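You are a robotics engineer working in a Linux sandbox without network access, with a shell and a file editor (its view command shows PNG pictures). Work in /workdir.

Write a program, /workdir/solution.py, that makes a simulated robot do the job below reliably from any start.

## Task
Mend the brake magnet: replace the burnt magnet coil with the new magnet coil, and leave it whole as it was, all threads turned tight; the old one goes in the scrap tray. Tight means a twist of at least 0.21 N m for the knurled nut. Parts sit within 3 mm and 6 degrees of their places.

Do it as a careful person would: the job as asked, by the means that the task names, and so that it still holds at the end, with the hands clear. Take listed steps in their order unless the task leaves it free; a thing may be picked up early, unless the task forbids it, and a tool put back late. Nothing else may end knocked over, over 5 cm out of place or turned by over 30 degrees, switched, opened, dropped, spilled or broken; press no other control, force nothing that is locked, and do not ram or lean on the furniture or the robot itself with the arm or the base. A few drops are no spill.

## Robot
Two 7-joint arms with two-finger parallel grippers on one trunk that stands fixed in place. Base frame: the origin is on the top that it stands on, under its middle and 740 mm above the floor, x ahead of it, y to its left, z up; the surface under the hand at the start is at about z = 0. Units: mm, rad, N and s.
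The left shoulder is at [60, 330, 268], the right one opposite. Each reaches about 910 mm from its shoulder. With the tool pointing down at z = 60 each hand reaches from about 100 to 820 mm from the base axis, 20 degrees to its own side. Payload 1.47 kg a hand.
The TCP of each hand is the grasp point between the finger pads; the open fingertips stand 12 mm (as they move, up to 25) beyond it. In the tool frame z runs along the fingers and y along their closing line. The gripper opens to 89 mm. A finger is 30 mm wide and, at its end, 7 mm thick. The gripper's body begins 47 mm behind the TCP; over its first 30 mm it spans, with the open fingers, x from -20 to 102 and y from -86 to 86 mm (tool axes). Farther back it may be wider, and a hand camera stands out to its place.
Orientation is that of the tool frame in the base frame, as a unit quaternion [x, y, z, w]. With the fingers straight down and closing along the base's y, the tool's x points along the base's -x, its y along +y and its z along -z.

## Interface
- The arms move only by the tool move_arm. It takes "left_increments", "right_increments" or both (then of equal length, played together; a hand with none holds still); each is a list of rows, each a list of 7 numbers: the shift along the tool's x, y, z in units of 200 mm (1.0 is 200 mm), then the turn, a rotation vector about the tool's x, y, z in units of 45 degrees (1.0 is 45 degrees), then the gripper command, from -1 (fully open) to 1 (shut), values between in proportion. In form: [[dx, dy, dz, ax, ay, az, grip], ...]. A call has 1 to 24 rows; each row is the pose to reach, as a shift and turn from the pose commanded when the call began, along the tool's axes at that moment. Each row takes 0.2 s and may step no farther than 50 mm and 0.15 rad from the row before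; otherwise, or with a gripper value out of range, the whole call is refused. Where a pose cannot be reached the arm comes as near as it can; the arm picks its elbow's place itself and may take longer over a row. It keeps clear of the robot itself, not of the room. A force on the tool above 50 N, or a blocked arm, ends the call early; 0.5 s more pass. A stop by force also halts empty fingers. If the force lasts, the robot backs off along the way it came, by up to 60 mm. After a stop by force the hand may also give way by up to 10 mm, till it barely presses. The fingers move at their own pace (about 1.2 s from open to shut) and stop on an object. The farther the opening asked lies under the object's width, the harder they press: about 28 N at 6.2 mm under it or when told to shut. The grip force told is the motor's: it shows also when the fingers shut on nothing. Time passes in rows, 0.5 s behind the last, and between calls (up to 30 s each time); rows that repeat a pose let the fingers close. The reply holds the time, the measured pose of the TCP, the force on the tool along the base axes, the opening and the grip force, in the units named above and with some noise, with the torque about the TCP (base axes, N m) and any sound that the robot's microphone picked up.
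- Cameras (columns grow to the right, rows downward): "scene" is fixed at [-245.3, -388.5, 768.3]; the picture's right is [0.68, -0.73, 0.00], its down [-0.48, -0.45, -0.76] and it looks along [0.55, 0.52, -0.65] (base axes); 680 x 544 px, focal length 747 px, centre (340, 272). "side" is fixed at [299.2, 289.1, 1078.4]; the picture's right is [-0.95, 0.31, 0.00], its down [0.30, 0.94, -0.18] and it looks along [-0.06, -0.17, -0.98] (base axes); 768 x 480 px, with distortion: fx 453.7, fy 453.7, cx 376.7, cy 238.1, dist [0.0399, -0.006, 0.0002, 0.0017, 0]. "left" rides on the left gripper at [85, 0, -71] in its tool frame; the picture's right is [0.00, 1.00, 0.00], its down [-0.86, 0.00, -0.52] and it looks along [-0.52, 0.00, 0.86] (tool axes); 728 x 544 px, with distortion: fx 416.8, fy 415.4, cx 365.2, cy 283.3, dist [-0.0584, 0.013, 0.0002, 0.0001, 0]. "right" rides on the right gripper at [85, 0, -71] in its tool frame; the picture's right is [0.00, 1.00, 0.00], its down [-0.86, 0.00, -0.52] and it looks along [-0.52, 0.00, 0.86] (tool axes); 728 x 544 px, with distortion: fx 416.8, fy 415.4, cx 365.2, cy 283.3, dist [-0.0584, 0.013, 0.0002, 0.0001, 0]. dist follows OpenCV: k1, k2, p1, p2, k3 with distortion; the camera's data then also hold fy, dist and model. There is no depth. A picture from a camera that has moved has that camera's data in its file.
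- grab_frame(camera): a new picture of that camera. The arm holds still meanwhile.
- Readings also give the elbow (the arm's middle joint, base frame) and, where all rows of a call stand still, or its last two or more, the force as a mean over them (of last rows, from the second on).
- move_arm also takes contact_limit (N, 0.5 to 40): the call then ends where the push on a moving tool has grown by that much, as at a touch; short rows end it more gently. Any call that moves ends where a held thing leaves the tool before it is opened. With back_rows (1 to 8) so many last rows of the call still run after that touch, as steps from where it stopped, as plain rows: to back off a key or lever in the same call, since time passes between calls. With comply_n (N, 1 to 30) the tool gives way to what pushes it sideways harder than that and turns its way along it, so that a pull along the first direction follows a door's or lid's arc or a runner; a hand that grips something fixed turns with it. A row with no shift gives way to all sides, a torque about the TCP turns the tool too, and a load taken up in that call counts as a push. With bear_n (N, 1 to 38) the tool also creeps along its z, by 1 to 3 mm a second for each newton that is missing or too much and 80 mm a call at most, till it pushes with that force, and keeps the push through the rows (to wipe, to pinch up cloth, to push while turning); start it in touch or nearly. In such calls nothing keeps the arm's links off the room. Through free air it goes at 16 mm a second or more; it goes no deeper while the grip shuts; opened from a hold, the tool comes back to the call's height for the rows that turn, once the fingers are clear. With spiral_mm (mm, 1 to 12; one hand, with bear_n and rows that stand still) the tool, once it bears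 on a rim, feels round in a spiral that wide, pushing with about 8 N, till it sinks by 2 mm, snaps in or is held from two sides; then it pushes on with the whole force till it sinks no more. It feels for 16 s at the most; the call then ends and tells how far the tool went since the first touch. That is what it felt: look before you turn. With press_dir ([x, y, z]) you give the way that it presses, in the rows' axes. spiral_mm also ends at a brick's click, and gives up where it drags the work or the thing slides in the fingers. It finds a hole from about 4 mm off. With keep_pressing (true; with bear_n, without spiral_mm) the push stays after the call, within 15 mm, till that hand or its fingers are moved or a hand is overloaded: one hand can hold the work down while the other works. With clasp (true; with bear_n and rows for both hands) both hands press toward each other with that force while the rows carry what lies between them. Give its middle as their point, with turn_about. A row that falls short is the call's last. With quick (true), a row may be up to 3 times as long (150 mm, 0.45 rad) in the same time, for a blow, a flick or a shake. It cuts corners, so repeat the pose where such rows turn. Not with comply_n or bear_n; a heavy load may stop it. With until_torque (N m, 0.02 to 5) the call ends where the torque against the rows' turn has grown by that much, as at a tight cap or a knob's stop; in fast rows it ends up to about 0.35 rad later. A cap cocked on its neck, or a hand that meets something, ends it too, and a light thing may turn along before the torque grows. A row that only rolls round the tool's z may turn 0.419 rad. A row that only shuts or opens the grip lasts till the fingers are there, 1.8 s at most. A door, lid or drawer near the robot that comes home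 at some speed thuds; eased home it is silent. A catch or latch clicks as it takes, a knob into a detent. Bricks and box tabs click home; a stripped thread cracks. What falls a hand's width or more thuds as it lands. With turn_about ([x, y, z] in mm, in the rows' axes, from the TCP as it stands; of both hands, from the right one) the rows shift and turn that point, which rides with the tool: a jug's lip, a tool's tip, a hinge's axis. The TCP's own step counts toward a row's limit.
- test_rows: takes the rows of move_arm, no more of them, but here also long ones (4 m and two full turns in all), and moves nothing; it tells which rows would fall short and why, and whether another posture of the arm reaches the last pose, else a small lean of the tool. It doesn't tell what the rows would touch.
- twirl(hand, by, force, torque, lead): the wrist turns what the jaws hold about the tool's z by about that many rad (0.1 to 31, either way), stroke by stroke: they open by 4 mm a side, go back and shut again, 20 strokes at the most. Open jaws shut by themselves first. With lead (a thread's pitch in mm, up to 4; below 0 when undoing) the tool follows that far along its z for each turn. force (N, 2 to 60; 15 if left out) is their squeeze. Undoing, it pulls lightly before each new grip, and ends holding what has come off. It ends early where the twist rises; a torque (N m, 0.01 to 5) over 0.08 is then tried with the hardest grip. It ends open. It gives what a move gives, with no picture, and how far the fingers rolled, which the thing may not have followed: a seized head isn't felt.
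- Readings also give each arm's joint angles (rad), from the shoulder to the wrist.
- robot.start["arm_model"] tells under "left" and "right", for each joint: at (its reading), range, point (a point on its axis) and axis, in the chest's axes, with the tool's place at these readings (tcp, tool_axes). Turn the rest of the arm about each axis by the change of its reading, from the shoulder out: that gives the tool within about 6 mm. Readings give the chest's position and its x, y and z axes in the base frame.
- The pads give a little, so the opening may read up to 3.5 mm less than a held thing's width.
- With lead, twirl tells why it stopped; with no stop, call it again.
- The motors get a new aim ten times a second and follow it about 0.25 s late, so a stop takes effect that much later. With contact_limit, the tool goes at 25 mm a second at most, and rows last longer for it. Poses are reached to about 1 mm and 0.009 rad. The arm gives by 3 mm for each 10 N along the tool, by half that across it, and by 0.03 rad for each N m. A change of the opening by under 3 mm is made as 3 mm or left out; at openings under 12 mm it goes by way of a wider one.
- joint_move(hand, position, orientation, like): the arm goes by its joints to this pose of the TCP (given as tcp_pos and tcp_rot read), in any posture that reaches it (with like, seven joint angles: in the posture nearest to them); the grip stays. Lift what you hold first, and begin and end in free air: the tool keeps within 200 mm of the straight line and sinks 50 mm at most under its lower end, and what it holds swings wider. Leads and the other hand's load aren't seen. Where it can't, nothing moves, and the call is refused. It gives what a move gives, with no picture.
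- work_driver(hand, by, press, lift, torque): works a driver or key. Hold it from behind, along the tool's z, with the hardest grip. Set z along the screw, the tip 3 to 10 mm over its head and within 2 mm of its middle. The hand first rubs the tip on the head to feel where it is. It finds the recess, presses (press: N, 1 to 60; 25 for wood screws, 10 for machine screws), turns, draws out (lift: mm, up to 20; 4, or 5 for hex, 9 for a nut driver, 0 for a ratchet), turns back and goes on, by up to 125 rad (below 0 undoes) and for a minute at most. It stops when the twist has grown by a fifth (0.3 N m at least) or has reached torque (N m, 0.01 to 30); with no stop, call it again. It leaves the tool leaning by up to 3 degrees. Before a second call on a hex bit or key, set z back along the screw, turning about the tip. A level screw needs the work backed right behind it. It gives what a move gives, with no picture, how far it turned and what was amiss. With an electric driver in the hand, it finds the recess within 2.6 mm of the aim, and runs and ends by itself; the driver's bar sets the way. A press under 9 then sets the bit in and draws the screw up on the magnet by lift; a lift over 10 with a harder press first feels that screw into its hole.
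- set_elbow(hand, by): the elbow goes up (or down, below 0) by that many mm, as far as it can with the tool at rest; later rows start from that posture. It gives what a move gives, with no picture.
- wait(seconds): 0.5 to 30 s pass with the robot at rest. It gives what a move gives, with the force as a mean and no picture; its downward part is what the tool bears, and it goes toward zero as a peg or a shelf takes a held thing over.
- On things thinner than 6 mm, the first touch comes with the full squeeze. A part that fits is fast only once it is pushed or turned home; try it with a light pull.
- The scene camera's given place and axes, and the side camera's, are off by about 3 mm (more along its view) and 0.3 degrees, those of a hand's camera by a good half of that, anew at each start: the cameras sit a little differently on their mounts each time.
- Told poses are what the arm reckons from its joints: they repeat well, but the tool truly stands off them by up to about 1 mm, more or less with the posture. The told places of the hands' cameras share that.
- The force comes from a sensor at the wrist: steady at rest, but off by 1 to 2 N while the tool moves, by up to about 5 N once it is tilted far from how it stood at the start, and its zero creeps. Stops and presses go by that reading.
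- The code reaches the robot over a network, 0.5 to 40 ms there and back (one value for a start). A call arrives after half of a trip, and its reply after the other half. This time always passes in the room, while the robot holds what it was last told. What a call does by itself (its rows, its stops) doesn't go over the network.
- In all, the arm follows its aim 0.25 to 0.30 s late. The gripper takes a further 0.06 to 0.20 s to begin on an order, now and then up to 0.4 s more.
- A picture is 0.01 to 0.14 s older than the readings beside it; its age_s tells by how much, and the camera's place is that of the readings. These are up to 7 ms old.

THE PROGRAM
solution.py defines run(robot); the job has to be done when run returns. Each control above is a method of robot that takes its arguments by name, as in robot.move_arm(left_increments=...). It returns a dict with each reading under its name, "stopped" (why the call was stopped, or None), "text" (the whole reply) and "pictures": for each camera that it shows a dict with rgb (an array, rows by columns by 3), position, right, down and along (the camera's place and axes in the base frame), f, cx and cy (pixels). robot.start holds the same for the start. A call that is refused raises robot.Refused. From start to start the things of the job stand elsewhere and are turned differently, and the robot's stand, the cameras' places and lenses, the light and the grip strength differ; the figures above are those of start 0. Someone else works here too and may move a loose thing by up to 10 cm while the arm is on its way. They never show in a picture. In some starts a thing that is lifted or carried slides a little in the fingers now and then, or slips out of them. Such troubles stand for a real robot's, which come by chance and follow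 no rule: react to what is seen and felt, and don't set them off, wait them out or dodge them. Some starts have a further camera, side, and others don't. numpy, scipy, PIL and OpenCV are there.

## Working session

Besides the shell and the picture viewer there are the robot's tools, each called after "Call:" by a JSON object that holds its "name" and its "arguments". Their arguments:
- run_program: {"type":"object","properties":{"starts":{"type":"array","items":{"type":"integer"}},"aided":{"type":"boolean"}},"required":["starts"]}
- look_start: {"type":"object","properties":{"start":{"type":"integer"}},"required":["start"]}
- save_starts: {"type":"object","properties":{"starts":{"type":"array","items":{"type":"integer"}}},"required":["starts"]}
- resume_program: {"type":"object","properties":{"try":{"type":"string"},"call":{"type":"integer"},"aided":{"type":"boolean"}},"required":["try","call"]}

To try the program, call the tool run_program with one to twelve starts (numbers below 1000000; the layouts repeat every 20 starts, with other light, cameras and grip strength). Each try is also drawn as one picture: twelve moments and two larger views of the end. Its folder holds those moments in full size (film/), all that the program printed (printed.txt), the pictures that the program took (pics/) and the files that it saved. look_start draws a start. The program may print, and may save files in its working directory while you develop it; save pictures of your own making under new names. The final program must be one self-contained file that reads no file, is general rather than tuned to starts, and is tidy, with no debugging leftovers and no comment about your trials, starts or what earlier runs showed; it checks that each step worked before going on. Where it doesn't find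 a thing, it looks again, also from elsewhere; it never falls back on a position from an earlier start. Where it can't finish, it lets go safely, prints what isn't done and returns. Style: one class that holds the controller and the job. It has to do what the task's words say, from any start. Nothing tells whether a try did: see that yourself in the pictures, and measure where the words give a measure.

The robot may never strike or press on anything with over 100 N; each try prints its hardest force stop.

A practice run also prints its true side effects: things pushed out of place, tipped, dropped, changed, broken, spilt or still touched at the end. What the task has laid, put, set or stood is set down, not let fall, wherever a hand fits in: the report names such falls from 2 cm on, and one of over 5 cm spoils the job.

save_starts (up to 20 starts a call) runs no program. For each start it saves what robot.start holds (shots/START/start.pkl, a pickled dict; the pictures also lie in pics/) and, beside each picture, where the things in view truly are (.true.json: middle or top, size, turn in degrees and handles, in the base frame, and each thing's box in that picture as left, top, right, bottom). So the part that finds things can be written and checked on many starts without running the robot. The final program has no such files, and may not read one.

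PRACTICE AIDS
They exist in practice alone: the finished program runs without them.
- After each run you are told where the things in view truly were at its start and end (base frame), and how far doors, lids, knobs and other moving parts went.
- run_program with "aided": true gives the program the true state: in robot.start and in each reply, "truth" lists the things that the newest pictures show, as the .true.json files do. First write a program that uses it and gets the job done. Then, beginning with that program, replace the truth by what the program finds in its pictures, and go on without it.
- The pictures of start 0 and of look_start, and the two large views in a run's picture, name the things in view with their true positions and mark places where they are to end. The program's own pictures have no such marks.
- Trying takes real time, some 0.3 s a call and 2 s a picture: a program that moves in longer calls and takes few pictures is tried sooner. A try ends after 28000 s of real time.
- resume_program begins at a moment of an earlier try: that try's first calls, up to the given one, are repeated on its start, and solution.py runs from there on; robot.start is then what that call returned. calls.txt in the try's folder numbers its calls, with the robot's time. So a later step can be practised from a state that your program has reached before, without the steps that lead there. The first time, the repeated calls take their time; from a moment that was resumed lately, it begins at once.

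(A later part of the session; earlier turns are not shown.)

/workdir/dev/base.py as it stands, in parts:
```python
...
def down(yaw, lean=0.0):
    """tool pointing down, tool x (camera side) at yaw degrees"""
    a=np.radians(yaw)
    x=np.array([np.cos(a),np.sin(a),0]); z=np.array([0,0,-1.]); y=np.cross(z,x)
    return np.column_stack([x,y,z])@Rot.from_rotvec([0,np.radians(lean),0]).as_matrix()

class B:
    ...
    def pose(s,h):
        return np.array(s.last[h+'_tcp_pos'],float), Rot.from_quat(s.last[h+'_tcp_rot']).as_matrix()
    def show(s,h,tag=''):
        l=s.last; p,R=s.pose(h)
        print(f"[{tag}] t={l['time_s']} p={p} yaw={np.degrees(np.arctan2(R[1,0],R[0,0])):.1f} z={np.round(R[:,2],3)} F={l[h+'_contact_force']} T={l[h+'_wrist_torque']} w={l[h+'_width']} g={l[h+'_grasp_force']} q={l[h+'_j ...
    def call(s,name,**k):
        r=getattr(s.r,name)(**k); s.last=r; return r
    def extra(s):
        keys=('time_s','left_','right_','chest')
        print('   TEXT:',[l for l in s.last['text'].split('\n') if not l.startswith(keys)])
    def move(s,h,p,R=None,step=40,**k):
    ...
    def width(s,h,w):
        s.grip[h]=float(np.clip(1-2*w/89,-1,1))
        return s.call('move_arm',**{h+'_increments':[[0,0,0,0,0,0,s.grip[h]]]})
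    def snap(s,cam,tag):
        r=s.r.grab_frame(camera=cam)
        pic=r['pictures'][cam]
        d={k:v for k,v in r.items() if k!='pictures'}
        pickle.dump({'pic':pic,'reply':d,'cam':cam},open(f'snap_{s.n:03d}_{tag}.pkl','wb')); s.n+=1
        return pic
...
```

View /workdir/view/a.png

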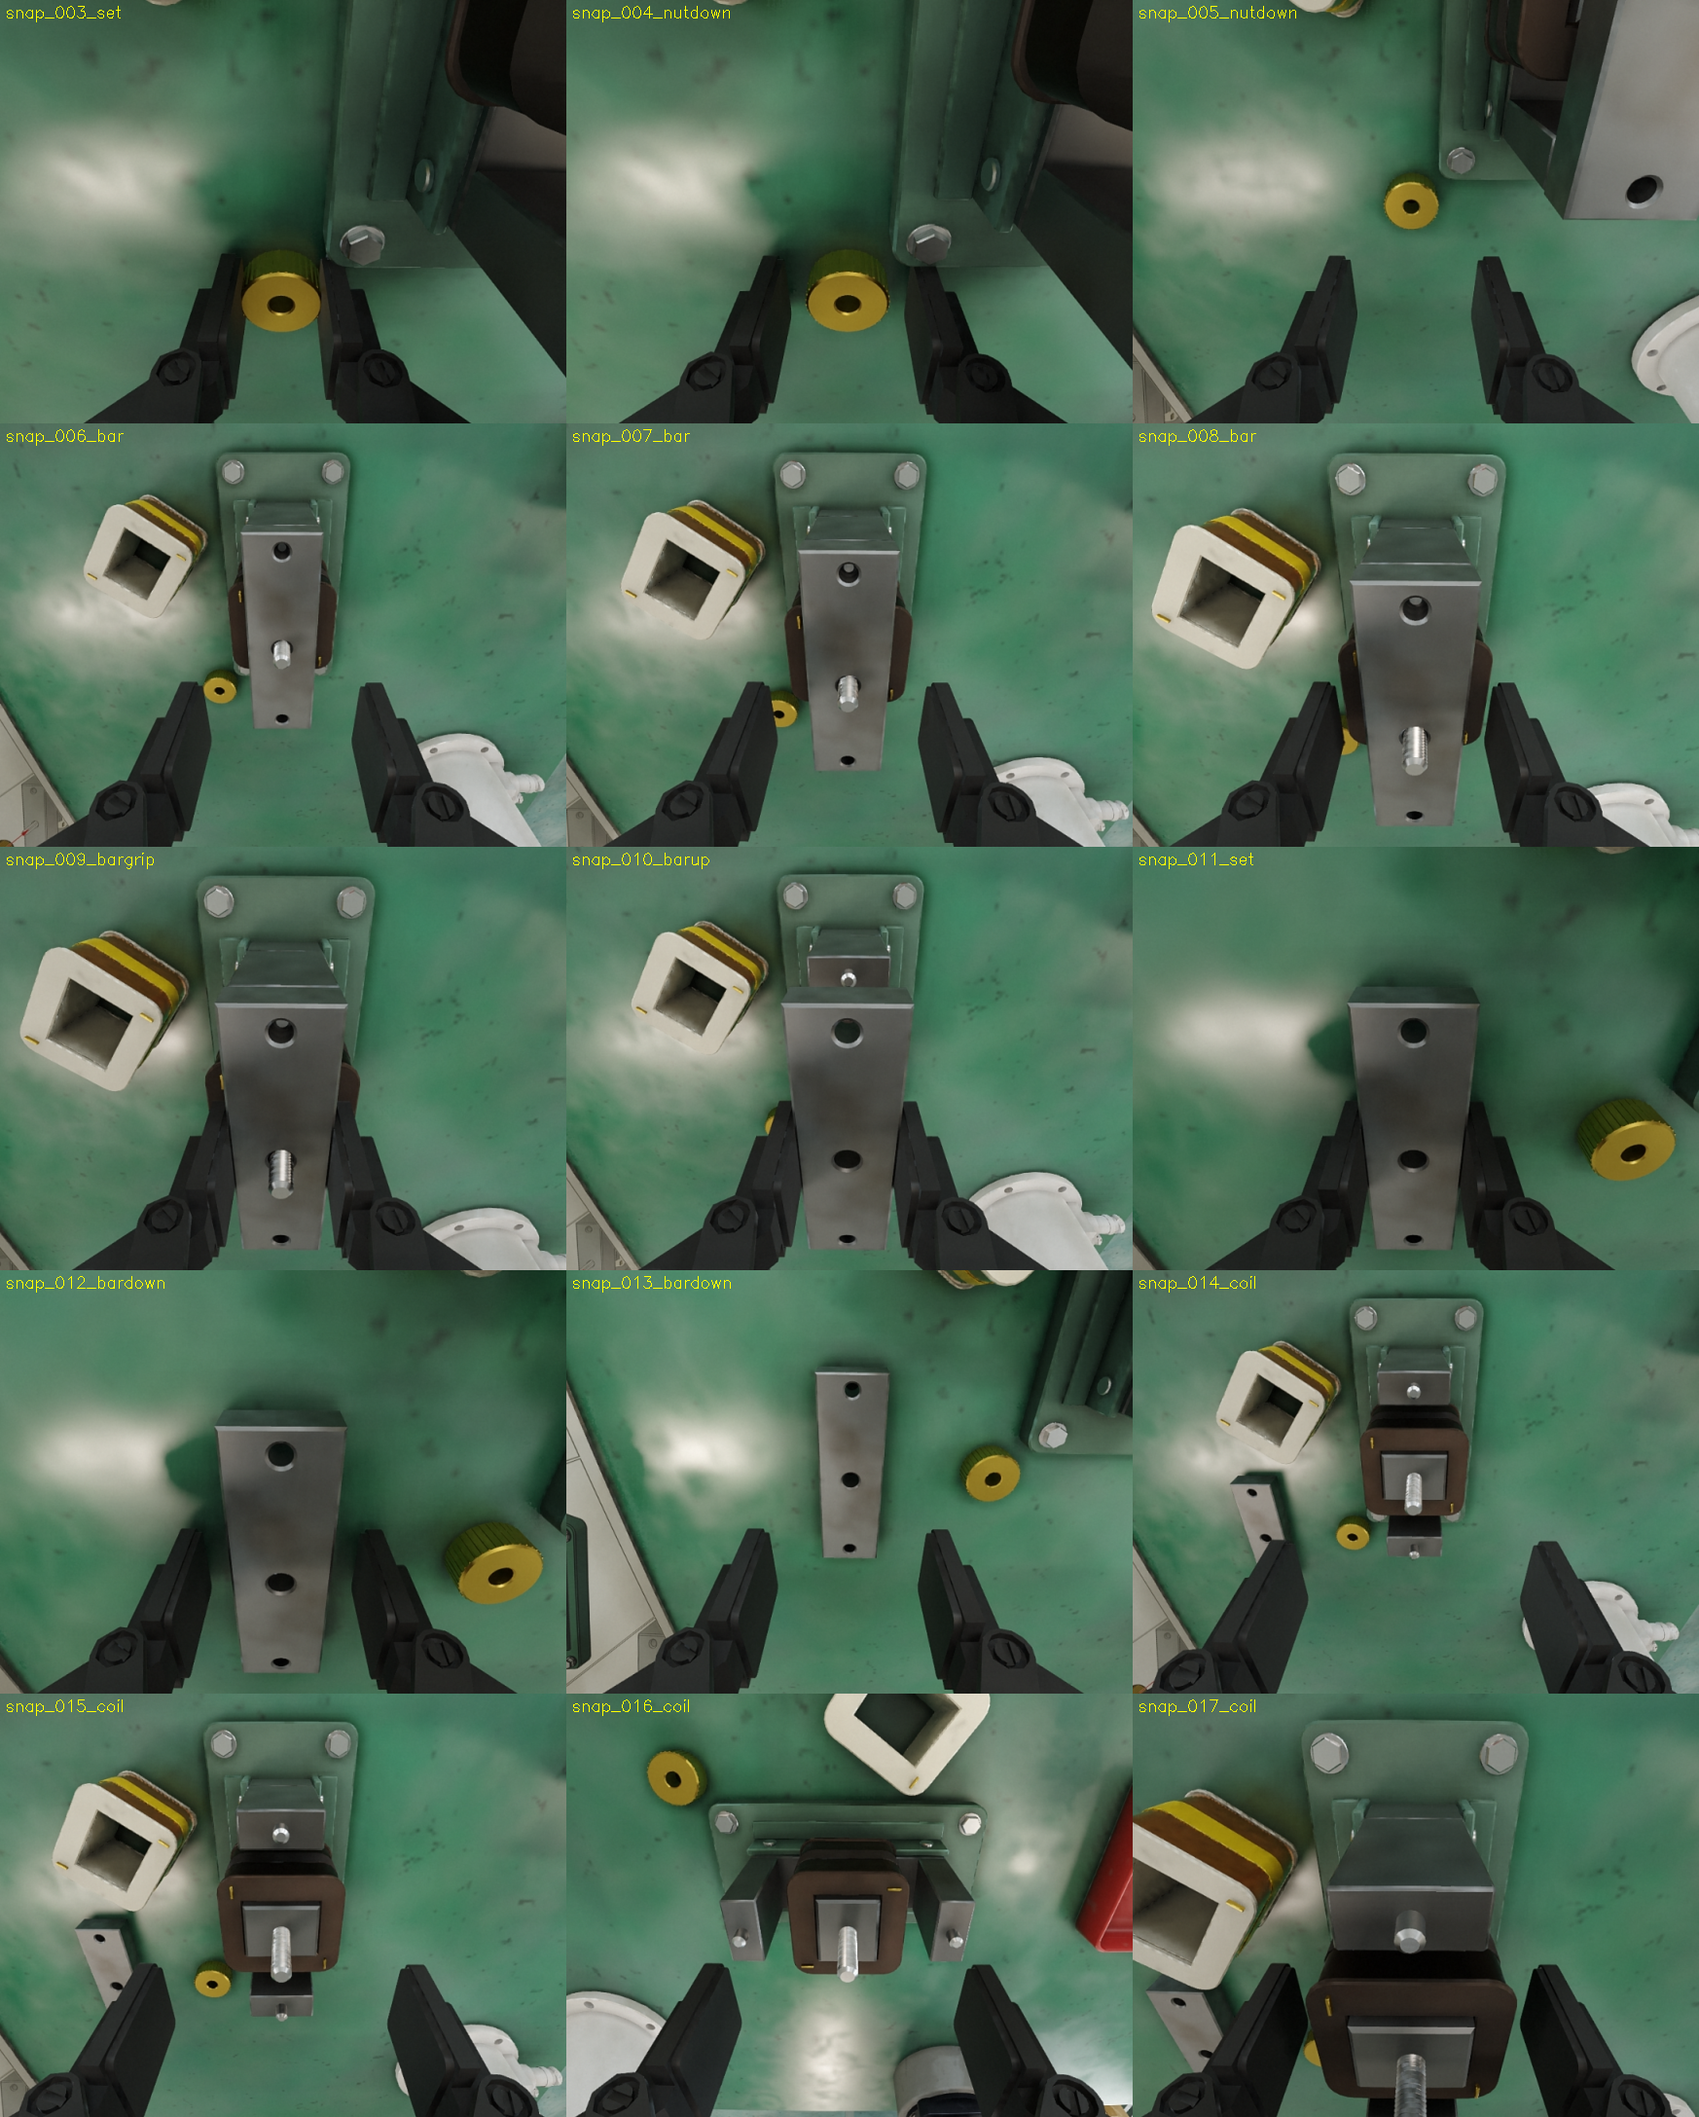

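View /workdir/view/b.png

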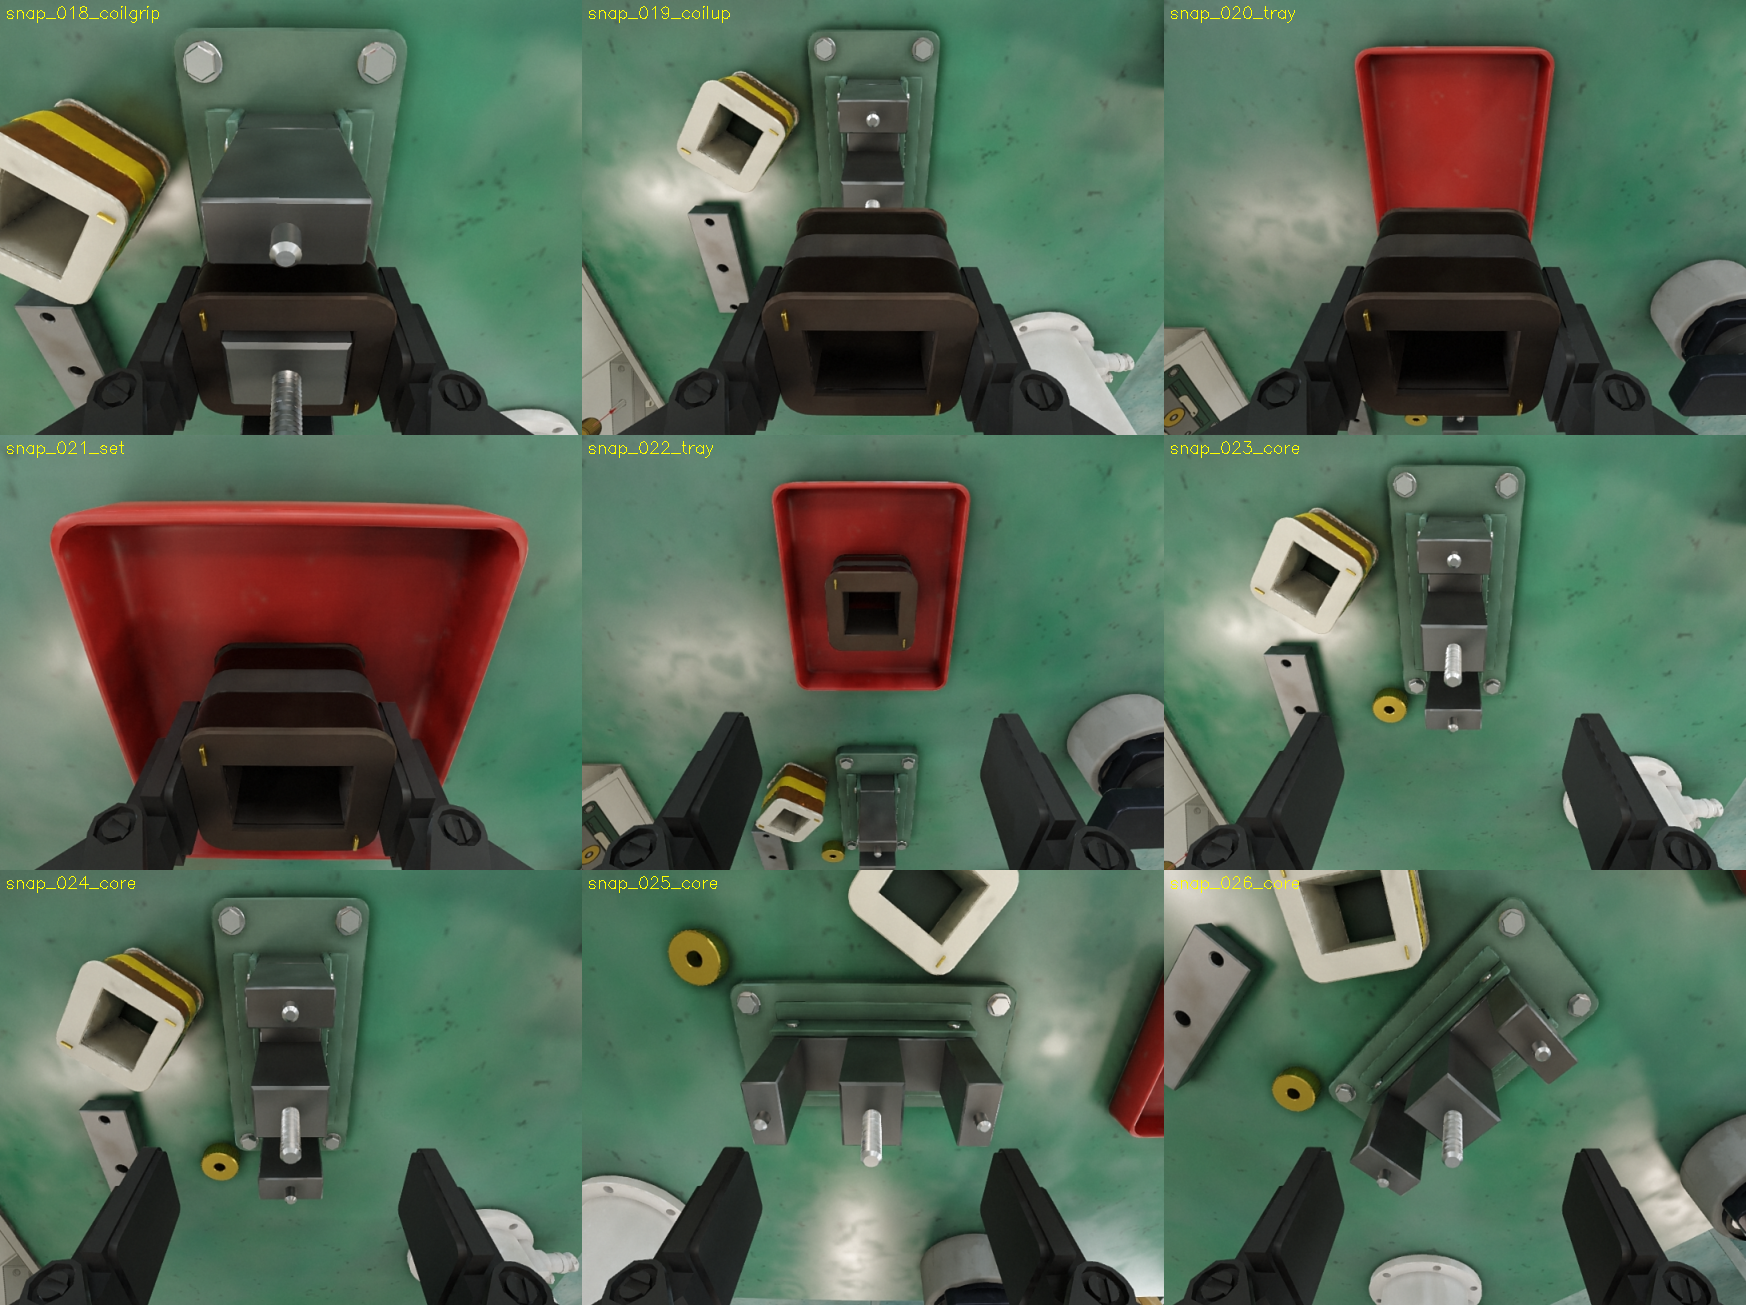

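```bash
cd /workdir; cat > dev/e4.py <<'E'
def run(robot):
    b=B(robot); t0=time.time()
    b.move('right',[376,-330,330]); b.move('left',[376,330,330])
    def test(h,path):
        p0,R0=b.pose(h); rows=[]
        for p,yaw in path:
            d=R0.T@(np.array(p,float)-p0)
            rows.append([*map(float,d/200),0,0,float(-(yaw-Y0[h])/45),-1])
        try:
            r=robot.test_rows(**{h+'_increments':rows})
        except robot.Refused as e: return 'REF '+str(e)
        return r
    Y0={'left':-180,'right':180}
    r=test('left',[((178,279,180),-90),((178,279,45),-90)]); print({k:v for k,v in r.items()})
    r=test('left',[((278,179,180),-90),((278,179,45),-90)]); print({k:v for k,v in r.items()})
    for P in [(178,279),(137,220),(90,199),(67,153),(126,145),(198,236),(273,303),(145,50),(150,-200),(250,-350)]:
        for h,ys in (('left',range(-225,136,45)),('right',range(225,-136,-45))):
            for y in ys:
                z=45 if P!=(145,50) else 80
                r=test(h,[((P[0]+100,P[1],250),y),((*P,180),y),((*P,z),y)])
                print(P,h,y,r['text'].replace('\n',' | ') if isinstance(r,dict) else r)
    print(time.time()-t0)
E
cat dev/base.py dev/e4.py > solution.py
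```

```text
(no output)
```

Call:
{"name": "run_program", "arguments": {"starts": [0], "aided": true}}

```text
start 0: the program ran to its end; ended at 3 s after 184 calls; force stops 0; side effects: none; picture: runs/005_start0/film.png
truly, at the start (base frame, mm): magnet coil middle [334.0, 75.0, 24.0], turned 144.0 degrees; keeper bar middle [245.0, 100.0, 94.0], turned -90.0 degrees; knurled nut middle [245.0, 100.0, 109.0], turned -90.0 degrees; burnt magnet coil middle [245.0, 100.0, 58.0], turned -90.0 degrees; scrap tray top [250.0, -150.0, 4.0], turned -90.0 degrees; leaflet middle [621.0, 258.0, 133.0], turned -90.0 degrees; scrap tray middle [250.0, -150.0, 15.0], turned -90.0 degrees; brake motor middle [598.0, -270.0, 82.0], turned -82.0 degrees
truly, at the end (base frame, mm): magnet coil middle [334.0, 75.0, 24.0], turned 144.0 degrees; keeper bar middle [245.0, 100.0, 94.0], turned -90.0 degrees; knurled nut middle [245.0, 100.0, 109.0], turned -90.0 degrees; burnt magnet coil middle [245.0, 100.0, 58.0], turned -90.0 degrees; scrap tray top [250.0, -150.0, 4.0], turned -90.0 degrees; end shield middle [325.0, -380.0, 12.0], turned 4.0 degrees; brake motor middle [598.0, -270.0, 82.0], turned -82.0 degrees; leaflet middle [621.0, 258.0, 133.0], turned -90.0 degrees; scrap tray middle [250.0, -150.0, 15.0], turned -90.0 degrees
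st pose)
(150, -200) right -135 right hand would fall short: row 2, 3 (row 2: the arm would meet the robot's body; short by 31.0 mm and 0.0 rad; no clear posture reaches the last pose from here; it does with the tool turned by [-0.262, 0.0, 0.0] rad about the base axes)
(250, -350) left -225 left hand would fall short: row 1, 2, 3 (row 1: the arm would meet the other arm; short by 110.0 mm and 0.122 rad; another posture of the arm reaches the last pose)
(250, -350) left -180 left hand would fall short: row 1, 2, 3 (row 1: the arm would meet the other arm; short by 110.0 mm and 0.0 rad; another posture of the arm reaches the last pose)
(250, -350) left -135 left hand would fall short: row 1, 2, 3 (row 1: the arm would meet the other arm; short by 110.0 mm and 0.122 rad; another posture of the arm reaches the last pose)
(250, -350) left -90 left hand would fall short: row 1, 2, 3 (row 1: the arm would meet the other arm; short by 110.0 mm and 0.262 rad; another posture of the arm reaches the last pose)
(250, -350) left -45 left hand would fall short: row 1, 2, 3 (row 1: the arm would meet the other arm; short by 110.0 mm and 0.384 rad; another posture of the arm reaches the last pose)
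(250, -350) left 0 left hand would fall short: row 1, 2, 3 (row 1: the arm would meet the other arm; short by 110.0 mm and 0.506 rad; another posture of the arm reaches the last pose)
(250, -350) left 45 left hand would fall short: row 1, 2, 3 (row 1: the arm would meet the other arm; short by 110.0 mm and 0.628 rad; another posture of the arm reaches the last pose)
(250, -350) left 90 left hand would fall short: row 1, 2, 3 (row 1: the arm would meet the other arm; short by 110.0 mm and 0.768 rad; another posture of the arm reaches the last pose)
(250, -350) left 135 left hand would fall short: row 1, 2, 3 (row 1: the arm would meet the other arm; short by 110.0 mm and 0.89 rad; another posture of the arm reaches the last pose)
(250, -350) right 225 right hand would fall short: row 3 (row 3: joint 2, 7 at its end (1 is at the shoulder); short by 33.0 mm and 0.0 rad; another posture of the arm reaches the last pose)
(250, -350) right 180 every row is in reach
(250, -350) right 135 every row is in reach
(250, -350) right 90 every row is in reach
(250, -350) right 45 every row is in reach
(250, -350) right 0 every row is in reach
(250, -350) right -45 every row is in reach
(250, -350) right -90 every row is in reach
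(250, -350) right -135 every row is in reach
120.07661437988281
```

```bash
cd /workdir; head -2 runs/005_start0/printed.txt | cut -c1-900; tail -n +3 runs/005_start0/printed.txt | sed -e 's/ hand would fall short//' -e 's/another posture of the arm reaches the last pose/ALT/' -e 's/no clear posture reaches the last pose from here/NONE/' -e 's/ (1 is at the shoulder)//' -e 's/every row is in reach/OK/' -e 's/it does with the tool turned by/lean/' -e 's/ rad about the base axes//' -e 's/the arm would meet//' -e 's/ at its end//' -e 's/short by //' -e 's/ and .* rad;/;/' -e 's/\(left\|right\): row/:/' | awk '{k=$1" "$2" "$3; if(k!=p){printf "\n%s: ",k; p=k}; $1=$2=$3=""; printf "%s |",$0}' | cut -c1-900
```

```text
{'stopped': None, 'text': "left hand would fall short: row 1, 2 (row 1: the arm would meet the robot's body; short by 37.0 mm and 0.227 rad; no clear posture reaches the last pose from here)", 'left hand would fall short': "row 1, 2 (row 1: the arm would meet the robot's body; short by 37.0 mm and 0.227 rad; no clear posture reaches the last pose from here)", 'truth': [{'name': 'magnet coil', 'centre': [334.0, 75.0, 24.0], 'size': [54.0, 57.0, 48.0], 'yaw': 144.0, 'tilt': 0, 'foot_top_z': [0.0, 48.0]}, {'name': 'keeper bar', 'centre': [245.0, 100.0, 94.0], 'size': [112.0, 34.0, 16.0], 'yaw': -90.0, 'tilt': 0, 'foot_top_z': [86.0, 102.0]}, {'name': 'knurled nut', 'centre': [245.0, 100.0, 109.0], 'size': [29.0, 29.0, 14.0], 'yaw': -90.0, 'tilt': 0, 'foot_top_z': [102.0, 116.0]}, {'name': 'burnt magnet coil', 'centre': [245.0, 100.0, 58.0], 'size': [54.0, 57.0, 48.0], 'yaw': -90.0, 'tilt': 
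{'stopped': None, 'text': 'every row is in reach', 'every row is in reach': '', 'truth': [{'name': 'magnet coil', 'centre': [334.0, 75.0, 24.0], 'size': [54.0, 57.0, 48.0], 'yaw': 144.0, 'tilt': 0, 'foot_top_z': [0.0, 48.0]}, {'name': 'keeper bar', 'centre': [245.0, 100.0, 94.0], 'size': [112.0, 34.0, 16.0], 'yaw': -90.0, 'tilt': 0, 'foot_top_z': [86.0, 102.0]}, {'name': 'knurled nut', 'centre': [245.0, 100.0, 109.0], 'size': [29.0, 29.0, 14.0], 'yaw': -90.0, 'tilt': 0, 'foot_top_z': [102.0, 116.0]}, {'name': 'burnt magnet coil', 'centre': [245.0, 100.0, 58.0], 'size': [54.0, 57.0, 48.0], 'yaw': -90.0, 'tilt': 0, 'foot_top_z': [34.0, 82.0]}, {'name': 'scrap tray', 'top': [250.0, -150.0, 4.0], 'size': [144.0, 114.0], 'yaw': -90.0}, {'name': 'end shield', 'centre': [325.0, -380.0, 12.0], 'size': [110.0, 110.0, 24.0], 'yaw': 4.0, 'tilt': 0, 'foot_top_z': [0.0, 24.0]}, {'name': 'brake motor'

(178, 279) left:    -225 : 2, 3 (row 2: the robot's body; 42.0 mm; NONE; lean [0.0, 0.524, 0.0]) |   -180 : 2, 3 (row 2: the robot's body; 41.0 mm; NONE; lean [0.0, 0.524, 0.0]) |   -135 : 2, 3 (row 2: the robot's body; 32.0 mm; NONE) |   -90 : 2, 3 (row 2: the robot's body; 24.0 mm; NONE) |   -45 : 3 (row 3: the robot's body; 100.0 mm; NONE; lean [-0.192, 0.192, 0.0]) |   0 : 3 (row 3: the robot's body; 97.0 mm; ALT) |   45 : 2, 3 (row 2: the robot's body; 27.0 mm; NONE) |   90 : 2, 3 (row 2: the robot's body; 20.0 mm; NONE) |   135 : 2, 3 (row 2: the robot's body; 41.0 mm; NONE; lean [0.0, 0.524, 0.0]) |
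(178, 279) right:    225 : 2, 3 (row 2: the other arm; 25.0 mm; NONE) |   180 : 2, 3 (row 2: the other arm; 58.0 mm; NONE; lean [0.0, 0.524, 0.0]) |   135 : 2, 3 (row 2: the other arm; 41.0 mm; NONE; lean [0.0, 0.524, 0.0]) |   90 : 2, 3 (row 2: the other arm; 39.0 mm; NONE) |   45 : 2, 3 (row 2: the other arm; 24.0 mm; NONE) |   0 : 2, 3 (row 2: the other arm; 9.0 mm; ALT) |   -45 : 2, 3 (row 2: the other arm; 112.0 mm; ALT) |   -90 : 2, 3 (row 2: the other arm; 122.0 mm; NONE) |   -135 : 1, 2, 3 (row 1: joint 7; 5.0 mm; NONE) |
(137, 220) left:    -225 : 2, 3 (row 2: the robot's body; 71.0 mm; NONE; lean [0.367, 0.367, 0.0]) |   -180 : 3 (row 3: joint 2, 4; 63.0 mm; NONE; lean [0.0, 0.262, 0.0]) |   -135 : 2, 3 (row 2: the robot's body; 51.0 mm; NONE; lean [0.192, 0.192, 0.0]) |   -90 : 3 (row 3: joint 2, 4; 63.0 mm; ALT) |   -45 : 3 (row 3: joint 2, 4; 63.0 mm; ALT) |   0 : 3 (row 3: joint 2, 4; 63.0 mm; NONE; lean [0.262, 0.0, 0.0]) |   45 : 2, 3 (row 2: the robot's body; 47.0 mm; NONE; lean [0.192, 0.192, 0.0]) |   90 : 2, 3 (row 2: the robot's body; 17.0 mm; NONE; lean [0.0, 0.262, 0.0]) |   135 : 2, 3 (row 2: the robot's body; 61.0 mm; NONE; lean [0.367, 0.367, 0.0]) |
(137, 220) right:    225 : 2, 3 (row 2: the other arm; 53.0 mm; NONE; lean [0.192, 0.192, 0.0]) |   180 : 3 (row 3: the robot's body; 10.0 mm; NONE; lean [0.0, 0.262, 0.0]) |   135 : 2, 3 (row 2: the other arm; 70.0 mm; NONE; lean [0.367, 0.367, 0.0]) |   90 : 2, 3 (row 2: the other arm; 14.0 mm; NONE; lean [0.0, 0.262, 0.0]) |   45 : 2, 3 (row 2: the other arm; 53.0 mm; NONE; lean [0.192, 0.192, 0.0]) |   0 : 3 (row 3: the robot's body; 11.0 mm; NONE; lean [0.262, 0.0, 0.0]) |   -45 OK |   -90 OK |   -135 : 2, 3 (row 2: the robot's body; 121.0 mm; NONE; lean [0.192, 0.192, 0.0]) |
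(90, 199) left:    -225 : 2, 3 (row 2: the robot's body; 90.0 mm; NONE; lean [0.262, 0.0, 0.0]) |   -180 : 2, 3 (row 2: the robot's body; 50.0 mm; NONE; lean [0.192, 0.192, 0.0]) |   -135 : 2, 3 (row 2: the robot's body; 39.0 mm; ALT) |   -90 : 3 (row 3: joint 2, 4; 63.0 mm; ALT) |   -45 : 3 (row 3: joint 2, 4; 63.0 mm; ALT) |   0 : 2, 3 (row 2: the robot's body; 29.0 mm; NONE; lean [0.262, 0.0, 0.0]) |   45 : 2, 3 (row 2: the robot's body; 29.0 mm; ALT) |   90 : 2, 3 (row 2: the robot's body; 61.0 mm; NONE; lean [0.367, 0.367, 0.0]) |   135 : 2, 3 (row 2: the robot's body; 92.0 mm; NONE; lean [0.262, 0.0, 0.0]) |
(90, 199) right:    225 : 2 (row 2: the other arm; 27.0 mm; ALT) |   180 : 2, 3 (row 2: the other arm; 48.0 mm; NONE; lean [0.192, 0.192, 0.0]) |   135 : 2, 3 (row 2: the other arm; 86.0 mm; NONE; lean [0.262, 0.0, 0.0]) |   90 : 2, 3 (row 2: the other arm; 62.0 mm; NONE; lean [0.367, 0.367, 0.0]) |   45 : 2, 3 (row 2: the other arm; 25.0 mm; ALT) |   0 : 2, 3 (row 2: the other arm; 48.0 mm; NONE; lean [0.262, 0.0, 0.0]) |   -45 OK |   -90 OK |   -135 : 1, 2, 3 (row 1: the robot's body; 8.0 mm; ALT) |
(67, 153) left:    -225 OK |   -180 OK |   -135 OK |   -90 OK |   -45 OK |   0 OK |   45 OK |   90 : 3 (row 3: the robot's body; 70.0 mm; ALT) |   135 : 2, 3 (row 2: the robot's body; 67.0 mm; ALT) |
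(67, 153) right:    225 OK |   180 OK |   135 OK |   90 OK |   45 OK |   0 OK |   -45 OK |   -90 OK |   -135 : 2, 3 (row 2: the robot's body; 120.0 mm; ALT) |
(126, 145) left:    -225 OK |   -180 OK |   -135 OK |   -90 OK |   -45 OK |   0 OK |   45 OK |   90 : 3 (row 3: joint 4, 7; 23.0 mm; ALT) |   135 : 2, 3 (row 2: the robot's body; 8.0 mm; ALT) |
(126, 145) right:    225 OK |   180 OK |   135 OK |   90 OK |   45 OK |   0 OK |   -45 OK |   -90 OK |   -135 : 2, 3 (row 2: the robot's body; 64.0 mm; ALT) |
(198, 236) left:    -225 : 2, 3 (row 2: the robot's body; 24.0 mm; NONE; lean [0.0, 0.262, 0.0]) |   -180 : 3 (row 3: joint 2, 4; 12.0 mm; ALT) |   -135 : 3 (row 3: joint 2, 4; 12.0 mm; ALT) |   -90 : 3 (row 3: joint 2, 4; 12.0 mm; ALT) |   -45 : 3 (row 3: joint 2, 4; 12.0 mm; ALT) |   0 : 3 (row 3: joint 2, 4; 12.0 mm; ALT) |   45 : 3 (row 3: joint 2, 4; 12.0 mm; ALT) |   90 : 3 (row 3: joint 2, 4; 12.0 mm; ALT) |   135 : 2, 3 (row 2: the robot's body; 8.0 mm; NONE; lean [0.0, 0.262, 0.0]) |
(198, 236) right:    225 OK |   180 OK |   135 : 2, 3 (row 2: the other arm; 24.0 mm; NONE; lean [0.0, 0.262, 0.0]) |   90 OK |   45 OK |   0 OK |   -45 OK |   -90 OK |   -135 : 2, 3 (row 2: the robot's body; 50.0 mm; ALT) |
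(273, 303) left:    -225 OK |   -180 OK |   -135 OK |   -90 OK |   -45 OK |   0 OK |   45 OK |   90 OK |   135 OK |
(273, 303) right:    225 : 1, 2, 3 (row 1: the other arm; 63.0 mm; ALT) |   180 : 1, 2, 3 (row 1: the other arm; 63.0 mm; ALT) |   135 : 1, 2, 3 (row 1: the other arm; 63.0 mm; ALT) |   90 : 1, 2, 3 (row 1: the other arm; 63.0 mm; ALT) |   45 : 1, 2, 3 (row 1: the other arm; 62.0 mm; ALT) |   0 : 1, 2, 3 (row 1: the other arm; 63.0 mm; ALT) |   -45 : 1, 2, 3 (row 1: the other arm; 63.0 mm; ALT) |   -90 : 1, 2, 3 (row 1: the other arm; 63.0 mm; ALT) |   -135 : 1, 2, 3 (row 1: the other arm; 63.0 mm; ALT) |
(145, 50) left:    -225 OK |   -180 OK |   -135 OK |   -90 OK |   -45 OK |   0 OK |   45 OK |   90 OK |   135 OK |
(145, 50) right:    225 OK |   180 OK |   135 OK |   90 OK |   45 OK |   0 OK |   -45 OK |   -90 OK |   -135 OK |
(150, -200) left:    -225 OK |   -180 OK |   -135 : 2, 3 (row 2: the other arm; 37.0 mm; NONE; lean [-0.262, 0.0, 0.0]) |   -90 OK |   -45 OK |   0 OK |   45 OK |   90 OK |   135 : 2, 3 (row 2: the robot's body; 99.0 mm; ALT) |
(150, -200) right:    225 : 2, 3 (row 2: the robot's body; 45.0 mm; NONE; lean [-0.262, 0.0, 0.0]) |   180 : 3 (row 3: joint 2, 4; 23.0 mm; ALT) |   135 : 3 (row 3: joint 2, 4; 23.0 mm; ALT) |   90 : 3 (row 3: joint 2, 4; 23.0 mm; ALT) |   45 : 3 (row 3: joint 2, 4; 23.0 mm; ALT) |   0 : 3 (row 3: joint 2, 4; 23.0 mm; ALT) |   -45 : 3 (row 3: joint 2, 4; 23.0 mm; ALT) |   -90 : 3 (row 3: joint 4, 7; 62.0 mm; ALT) |   -135 : 2, 3 (row 2: the robot's body; 31.0 mm; NONE; lean [-0.262, 0.0, 0.0]) |
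(250, -350) left:    -225 : 1, 2, 3 (row 1: the other arm; 110.0 mm; ALT) |   -180 : 1, 2, 3 (row 1: the other arm; 110.0 mm; ALT) |   -135 : 1, 2, 3 (row 1: the other arm; 110.0 mm; ALT) |   -90 : 1, 2, 3 (row 1: the other arm; 110.0 mm; ALT) |   -45 : 1, 2, 3 (row 1: the other arm; 110.0 mm; ALT) |   0 : 1, 2, 3 (row 1: the other arm; 110.0 mm; ALT) |   45 : 1, 2, 3 (row 1: the other arm; 110.0 mm; ALT) |   90 : 1, 2, 3 (row 1: the other arm; 110.0 mm; ALT) |   135 : 1, 2, 3 (row 1: the other arm; 110.0 mm; ALT) |
(250, -350) right:    225 : 3 (row 3: joint 2, 7; 33.0 mm; ALT) |   180 OK |   135 OK |   90 OK |   45 OK |   0 OK |   -45 OK |   -90 OK |   -135 OK |
120.07661437988281  :    |
```

```bash
cd /workdir; cat > dev/cam.py <<'E'
import numpy as np, cv2, pickle, glob
from scipy.spatial.transform import Rotation as Rot
class Cam:
    def __init__(s,pic):
        s.pic=pic; s.rgb=pic['rgb']; s.C=np.array(pic['position'],float)
        A=np.array([pic['right'],pic['down'],pic['along']],float); u,_,v=np.linalg.svd(A); s.A=u@v
        s.f=np.array([pic['f'],pic.get('fy',pic['f'])]); s.c=np.array([pic['cx'],pic['cy']]); s.d=np.array(pic.get('dist',[0]*5),float)
    def proj(s,P):
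        q=(np.asarray(P,float)-s.C)@s.A.T; x=q[...,0]/q[...,2]; y=q[...,1]/q[...,2]
        k1,k2,p1,p2,k3=s.d; r=x*x+y*y; g=1+r*(k1+r*(k2+r*k3))
        return np.stack([x*g+2*p1*x*y+p2*(r+2*x*x),y*g+p1*(r+2*y*y)+2*p2*x*y],-1)*s.f+s.c
    def ray(s,uv):
        K=np.array([[s.f[0],0,s.c[0]],[0,s.f[1],s.c[1]],[0,0,1]])
        n=cv2.undistortPoints(np.array(uv,float).reshape(-1,1,2),K,s.d).reshape(-1,2)
        r=np.c_[n,np.ones(len(n))]@s.A; return r/np.linalg.norm(r,axis=1,keepdims=True)
    def hit(s,uv,z):
        r=s.ray(uv); return s.C+r*((z-s.C[2])/r[:,2])[:,None]
    def rect(s,c,z,half,res,yaw=0):
        a=np.radians(yaw); ex=np.array([np.cos(a),np.sin(a),0]); ey=np.array([-np.sin(a),np.cos(a),0])
        u=np.arange(-half[0],half[0]+1e-6,res); v=np.arange(half[1],-half[1]-1e-6,-res)
        P=np.array([c[0],c[1],z])+u[None,:,None]*ex+v[:,None,None]*ey
        m=s.proj(P).astype(np.float32)
        return cv2.remap(s.rgb,m[...,0],m[...,1],cv2.INTER_CUBIC)
def load(pat):
    f=sorted(glob.glob(pat))[0]; d=pickle.load(open(f,'rb')); c=Cam(d['pic']); c.reply=d['reply']; c.hand=d['cam']; return c
def gridded(im,half,res,step=5):
    im=cv2.cvtColor(im,cv2.COLOR_RGB2BGR).copy()
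    for x in range(-int(half[0]//step)*step,int(half[0])+1,step):
        for y in range(-int(half[1]//step)*step,int(half[1])+1,step):
            cv2.circle(im,(int(round((x+half[0])/res)),int(round((half[1]-y)/res))),1 if (x or y) else 3,(0,0,255) if x%10==0 and y%10==0 else (255,255,0),-1)
    return im
E
cat > dev/m1.py <<'E'
import sys; sys.path.insert(0,'dev')
from cam import *
H=(80,45); r=0.1
L=[('runs/004_start0/snap_024*',86),('runs/004_start0/snap_025*',86),('runs/004_start0/snap_008*',102)]
ims=[gridded(load(p).rect((245,100),z,(65,25),r,-90),(65,25),r) for p,z in L]
cv2.imwrite('view/a.png',np.vstack(ims))
E
python3 dev/m1.py
```

```text
(no output)
```

View /workdir/view/a.png

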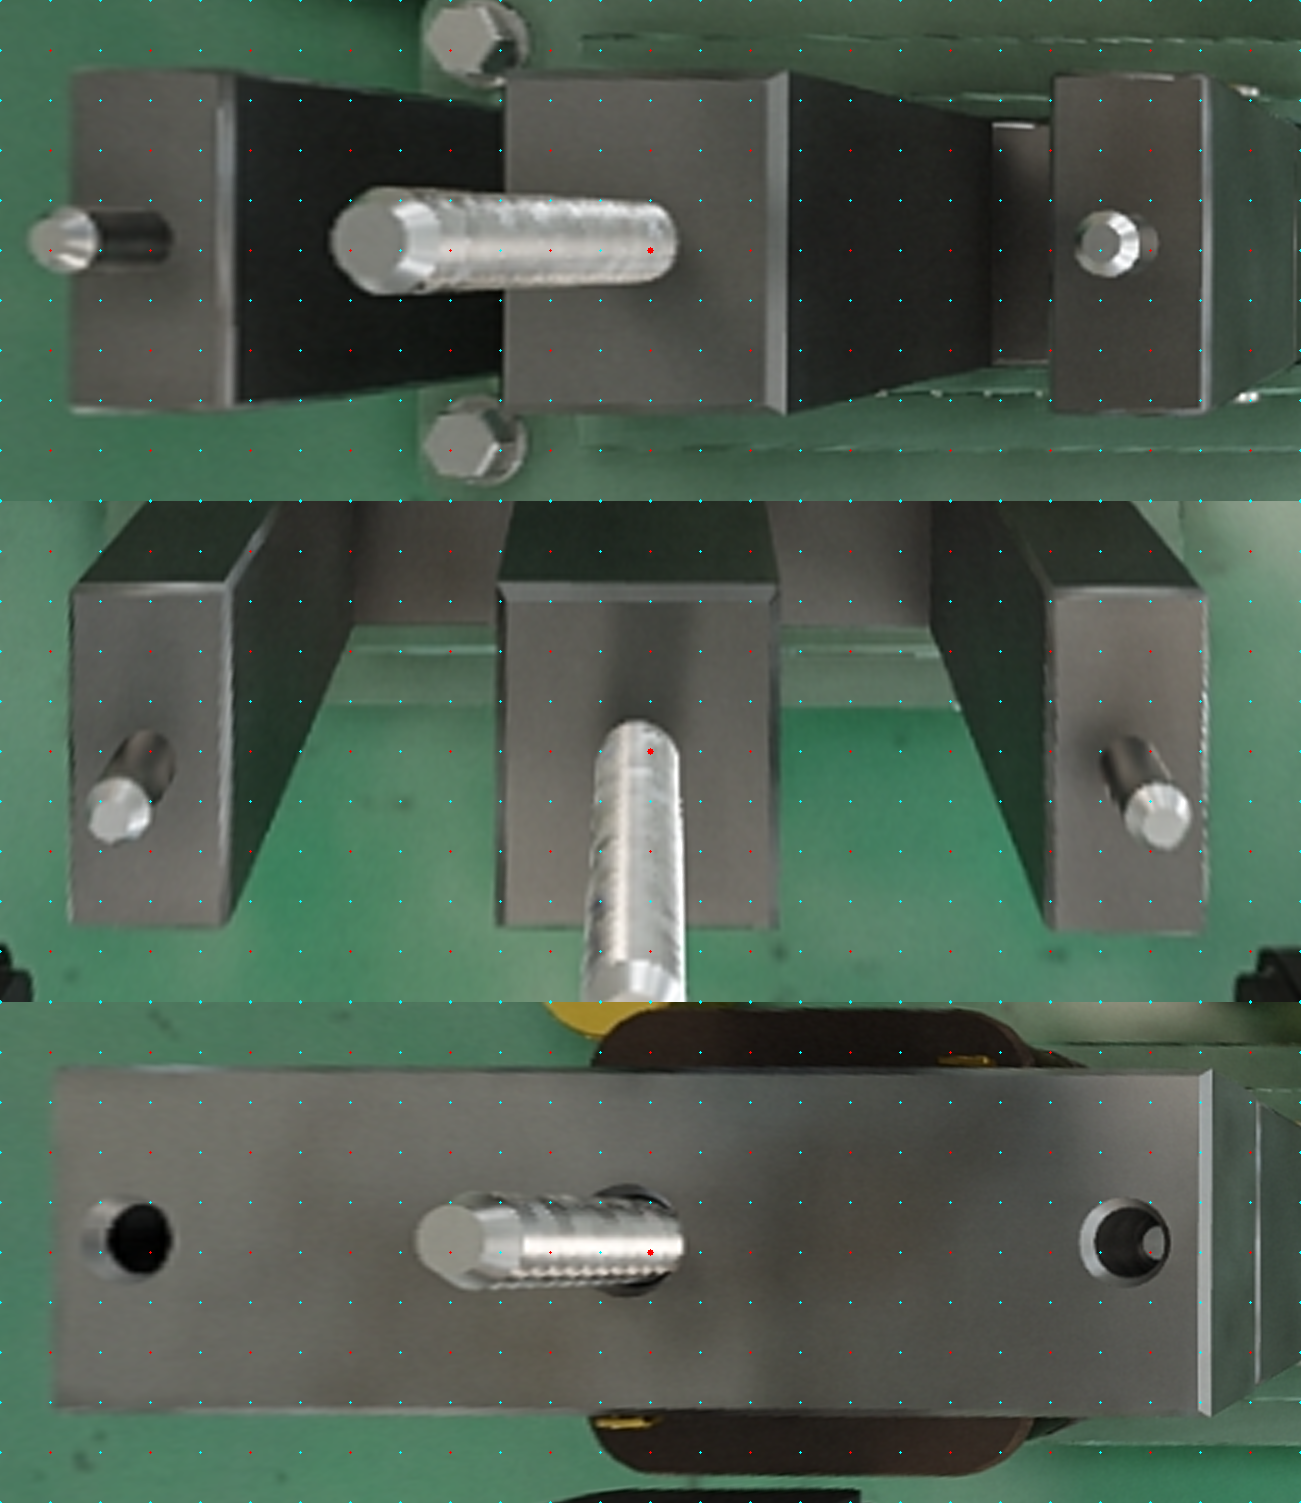

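```bash
cd /workdir; cat > dev/base2.py <<'E'
class C(B):
    def __init__(s,robot):
        super().__init__(robot); s.cmd={h:s.pose(h) for h in ('left','right')}
    def rows(s,h,poses,**k):
        p0,R0=s.cmd[h]; rows=[]
        for p,R,g in poses:
            rows.append([float(v) for v in (*(R0.T@(p-p0)/200),*(Rot.from_matrix(R0.T@R).as_rotvec()/(np.pi/4)),g)])
        s.call('move_arm',**{h+'_increments':rows},**k); s.grip[h]=poses[-1][2]
        s.cmd[h]=(np.array(poses[-1][0]),poses[-1][1])
        if s.last['stopped'] or 'short' in s.last['text'] or 'bear_n' in k or 'comply_n' in k:
            s.cmd[h]=s.pose(h); s.extra()
        return s.last
    def move(s,h,p,R=None,step=40,**k):
        p0,R0=s.cmd[h]; p=np.array(p,float)
        if R is None: R=R0
        w=Rot.from_matrix(R0.T@R).as_rotvec()
        n=int(max(1,np.ceil(np.linalg.norm(p-p0)/step),np.ceil(np.linalg.norm(w)/0.14)))
        P=[(p0+(p-p0)*i/n,R0@Rot.from_rotvec(w*i/n).as_matrix(),s.grip[h]) for i in range(1,n+1)]
        for i in range(0,n,20):
            if s.rows(h,P[i:i+20],**k)['stopped']: break
        return s.last
    def err(s,h,tag=''):
        p,R=s.pose(h); print('  err',tag,np.round(p-s.cmd[h][0],2),np.round(Rot.from_matrix(R@s.cmd[h][1].T).as_rotvec(),3))
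    def raw(s,h,rows,**k):
        p0,R0=s.cmd[h]
        s.call('move_arm',**{h+'_increments':[[0,0,float(r[0]/200),0,0,float(r[1]/(np.pi/4)),float(r[2])] for r in rows]},**k)
        r=rows[-1]; s.grip[h]=r[2]
        s.cmd[h]=(p0+R0[:,2]*r[0],R0@Rot.from_rotvec([0,0,r[1]]).as_matrix())
        if s.last['stopped']: s.cmd[h]=s.pose(h); s.extra()
def G(w): return float(np.clip(1-2*w/89,-1,1))
E
cat > dev/e5.py <<'E'
def run(robot):
    b=C(robot); h='right'
    m=np.array([245,100,0.]); t0=time.time()
    b.move('left',[330,330,330],down(-135)); b.err('left')
    b.move(h,[300,-50,330],down(90)); b.err(h)
    # picture of the right hand, seen by the left one
    b.move('left',[300,300,400],down(90,0) if 0 else down(-180)); 
    b.move('left',[330,300,420],down(135)); b.snap('left','handview')
    b.move('left',[330,330,350],down(-135))
    b.move('left',[150,620,350],down(180)); b.show('left'); b.snap('scene','park'); b.snap('side','park')
    b.move(h,m+[0,0,300],down(90)); b.err(h); b.snap(h,'cal')
    b.move(h,m+[0,0,200],down(90)); b.err(h); b.snap(h,'cal')
    for y in (180,90,0,-45):
        b.move(h,m+[0,0,145],down(y)); b.err(h); b.snap(h,'cal')
    b.width(h,42)
    for i in range(3):
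        p,R=b.pose(h); b.move(h,b.cmd[h][0]+(m+[0,0,145]-p)); print('corr',b.pose(h)[0]); b.err(h)
    b.move(h,b.cmd[h][0]+[0,0,-16],step=4); b.err(h); b.show(h)
    b.width(h,0); b.show(h,'grip')
    for i in range(8):
        b.raw(h,[(0,-0.01,1)]); b.show(h,'brk')
    b.raw(h,[(0,0.08,G(42))][:0]+[(0,0,G(40)),(0,0.08,G(40)),(0,0.08,1)])
    tot=0
    for k in range(20):
        rows=[] if k==0 else [(2,0,1),(2,0,G(38))]+[(2,0.4*i,G(38)) for i in range(1,9)]+[(2,3.2,1)]
        z0,a0=(0,0) if k==0 else (2,3.2)
        rows+=[(z0-0.637*i/8,a0-0.4*i,1) for i in range(1,9)]+[(z0-2.637,a0-3.2,1)]
        b.raw(h,rows); tot+=3.2; b.show(h,f'stroke {tot:.1f}')
        if k>3 and b.last[h+'_contact_force'][2]>-2: break
    print('real',time.time()-t0)
    b.snap(h,'off')
    b.move(h,b.cmd[h][0]+[0,0,20],step=5); b.show(h); b.snap(h,'up')
E
cat dev/base.py dev/base2.py dev/e5.py > solution.py
```

```text
(no output)
```

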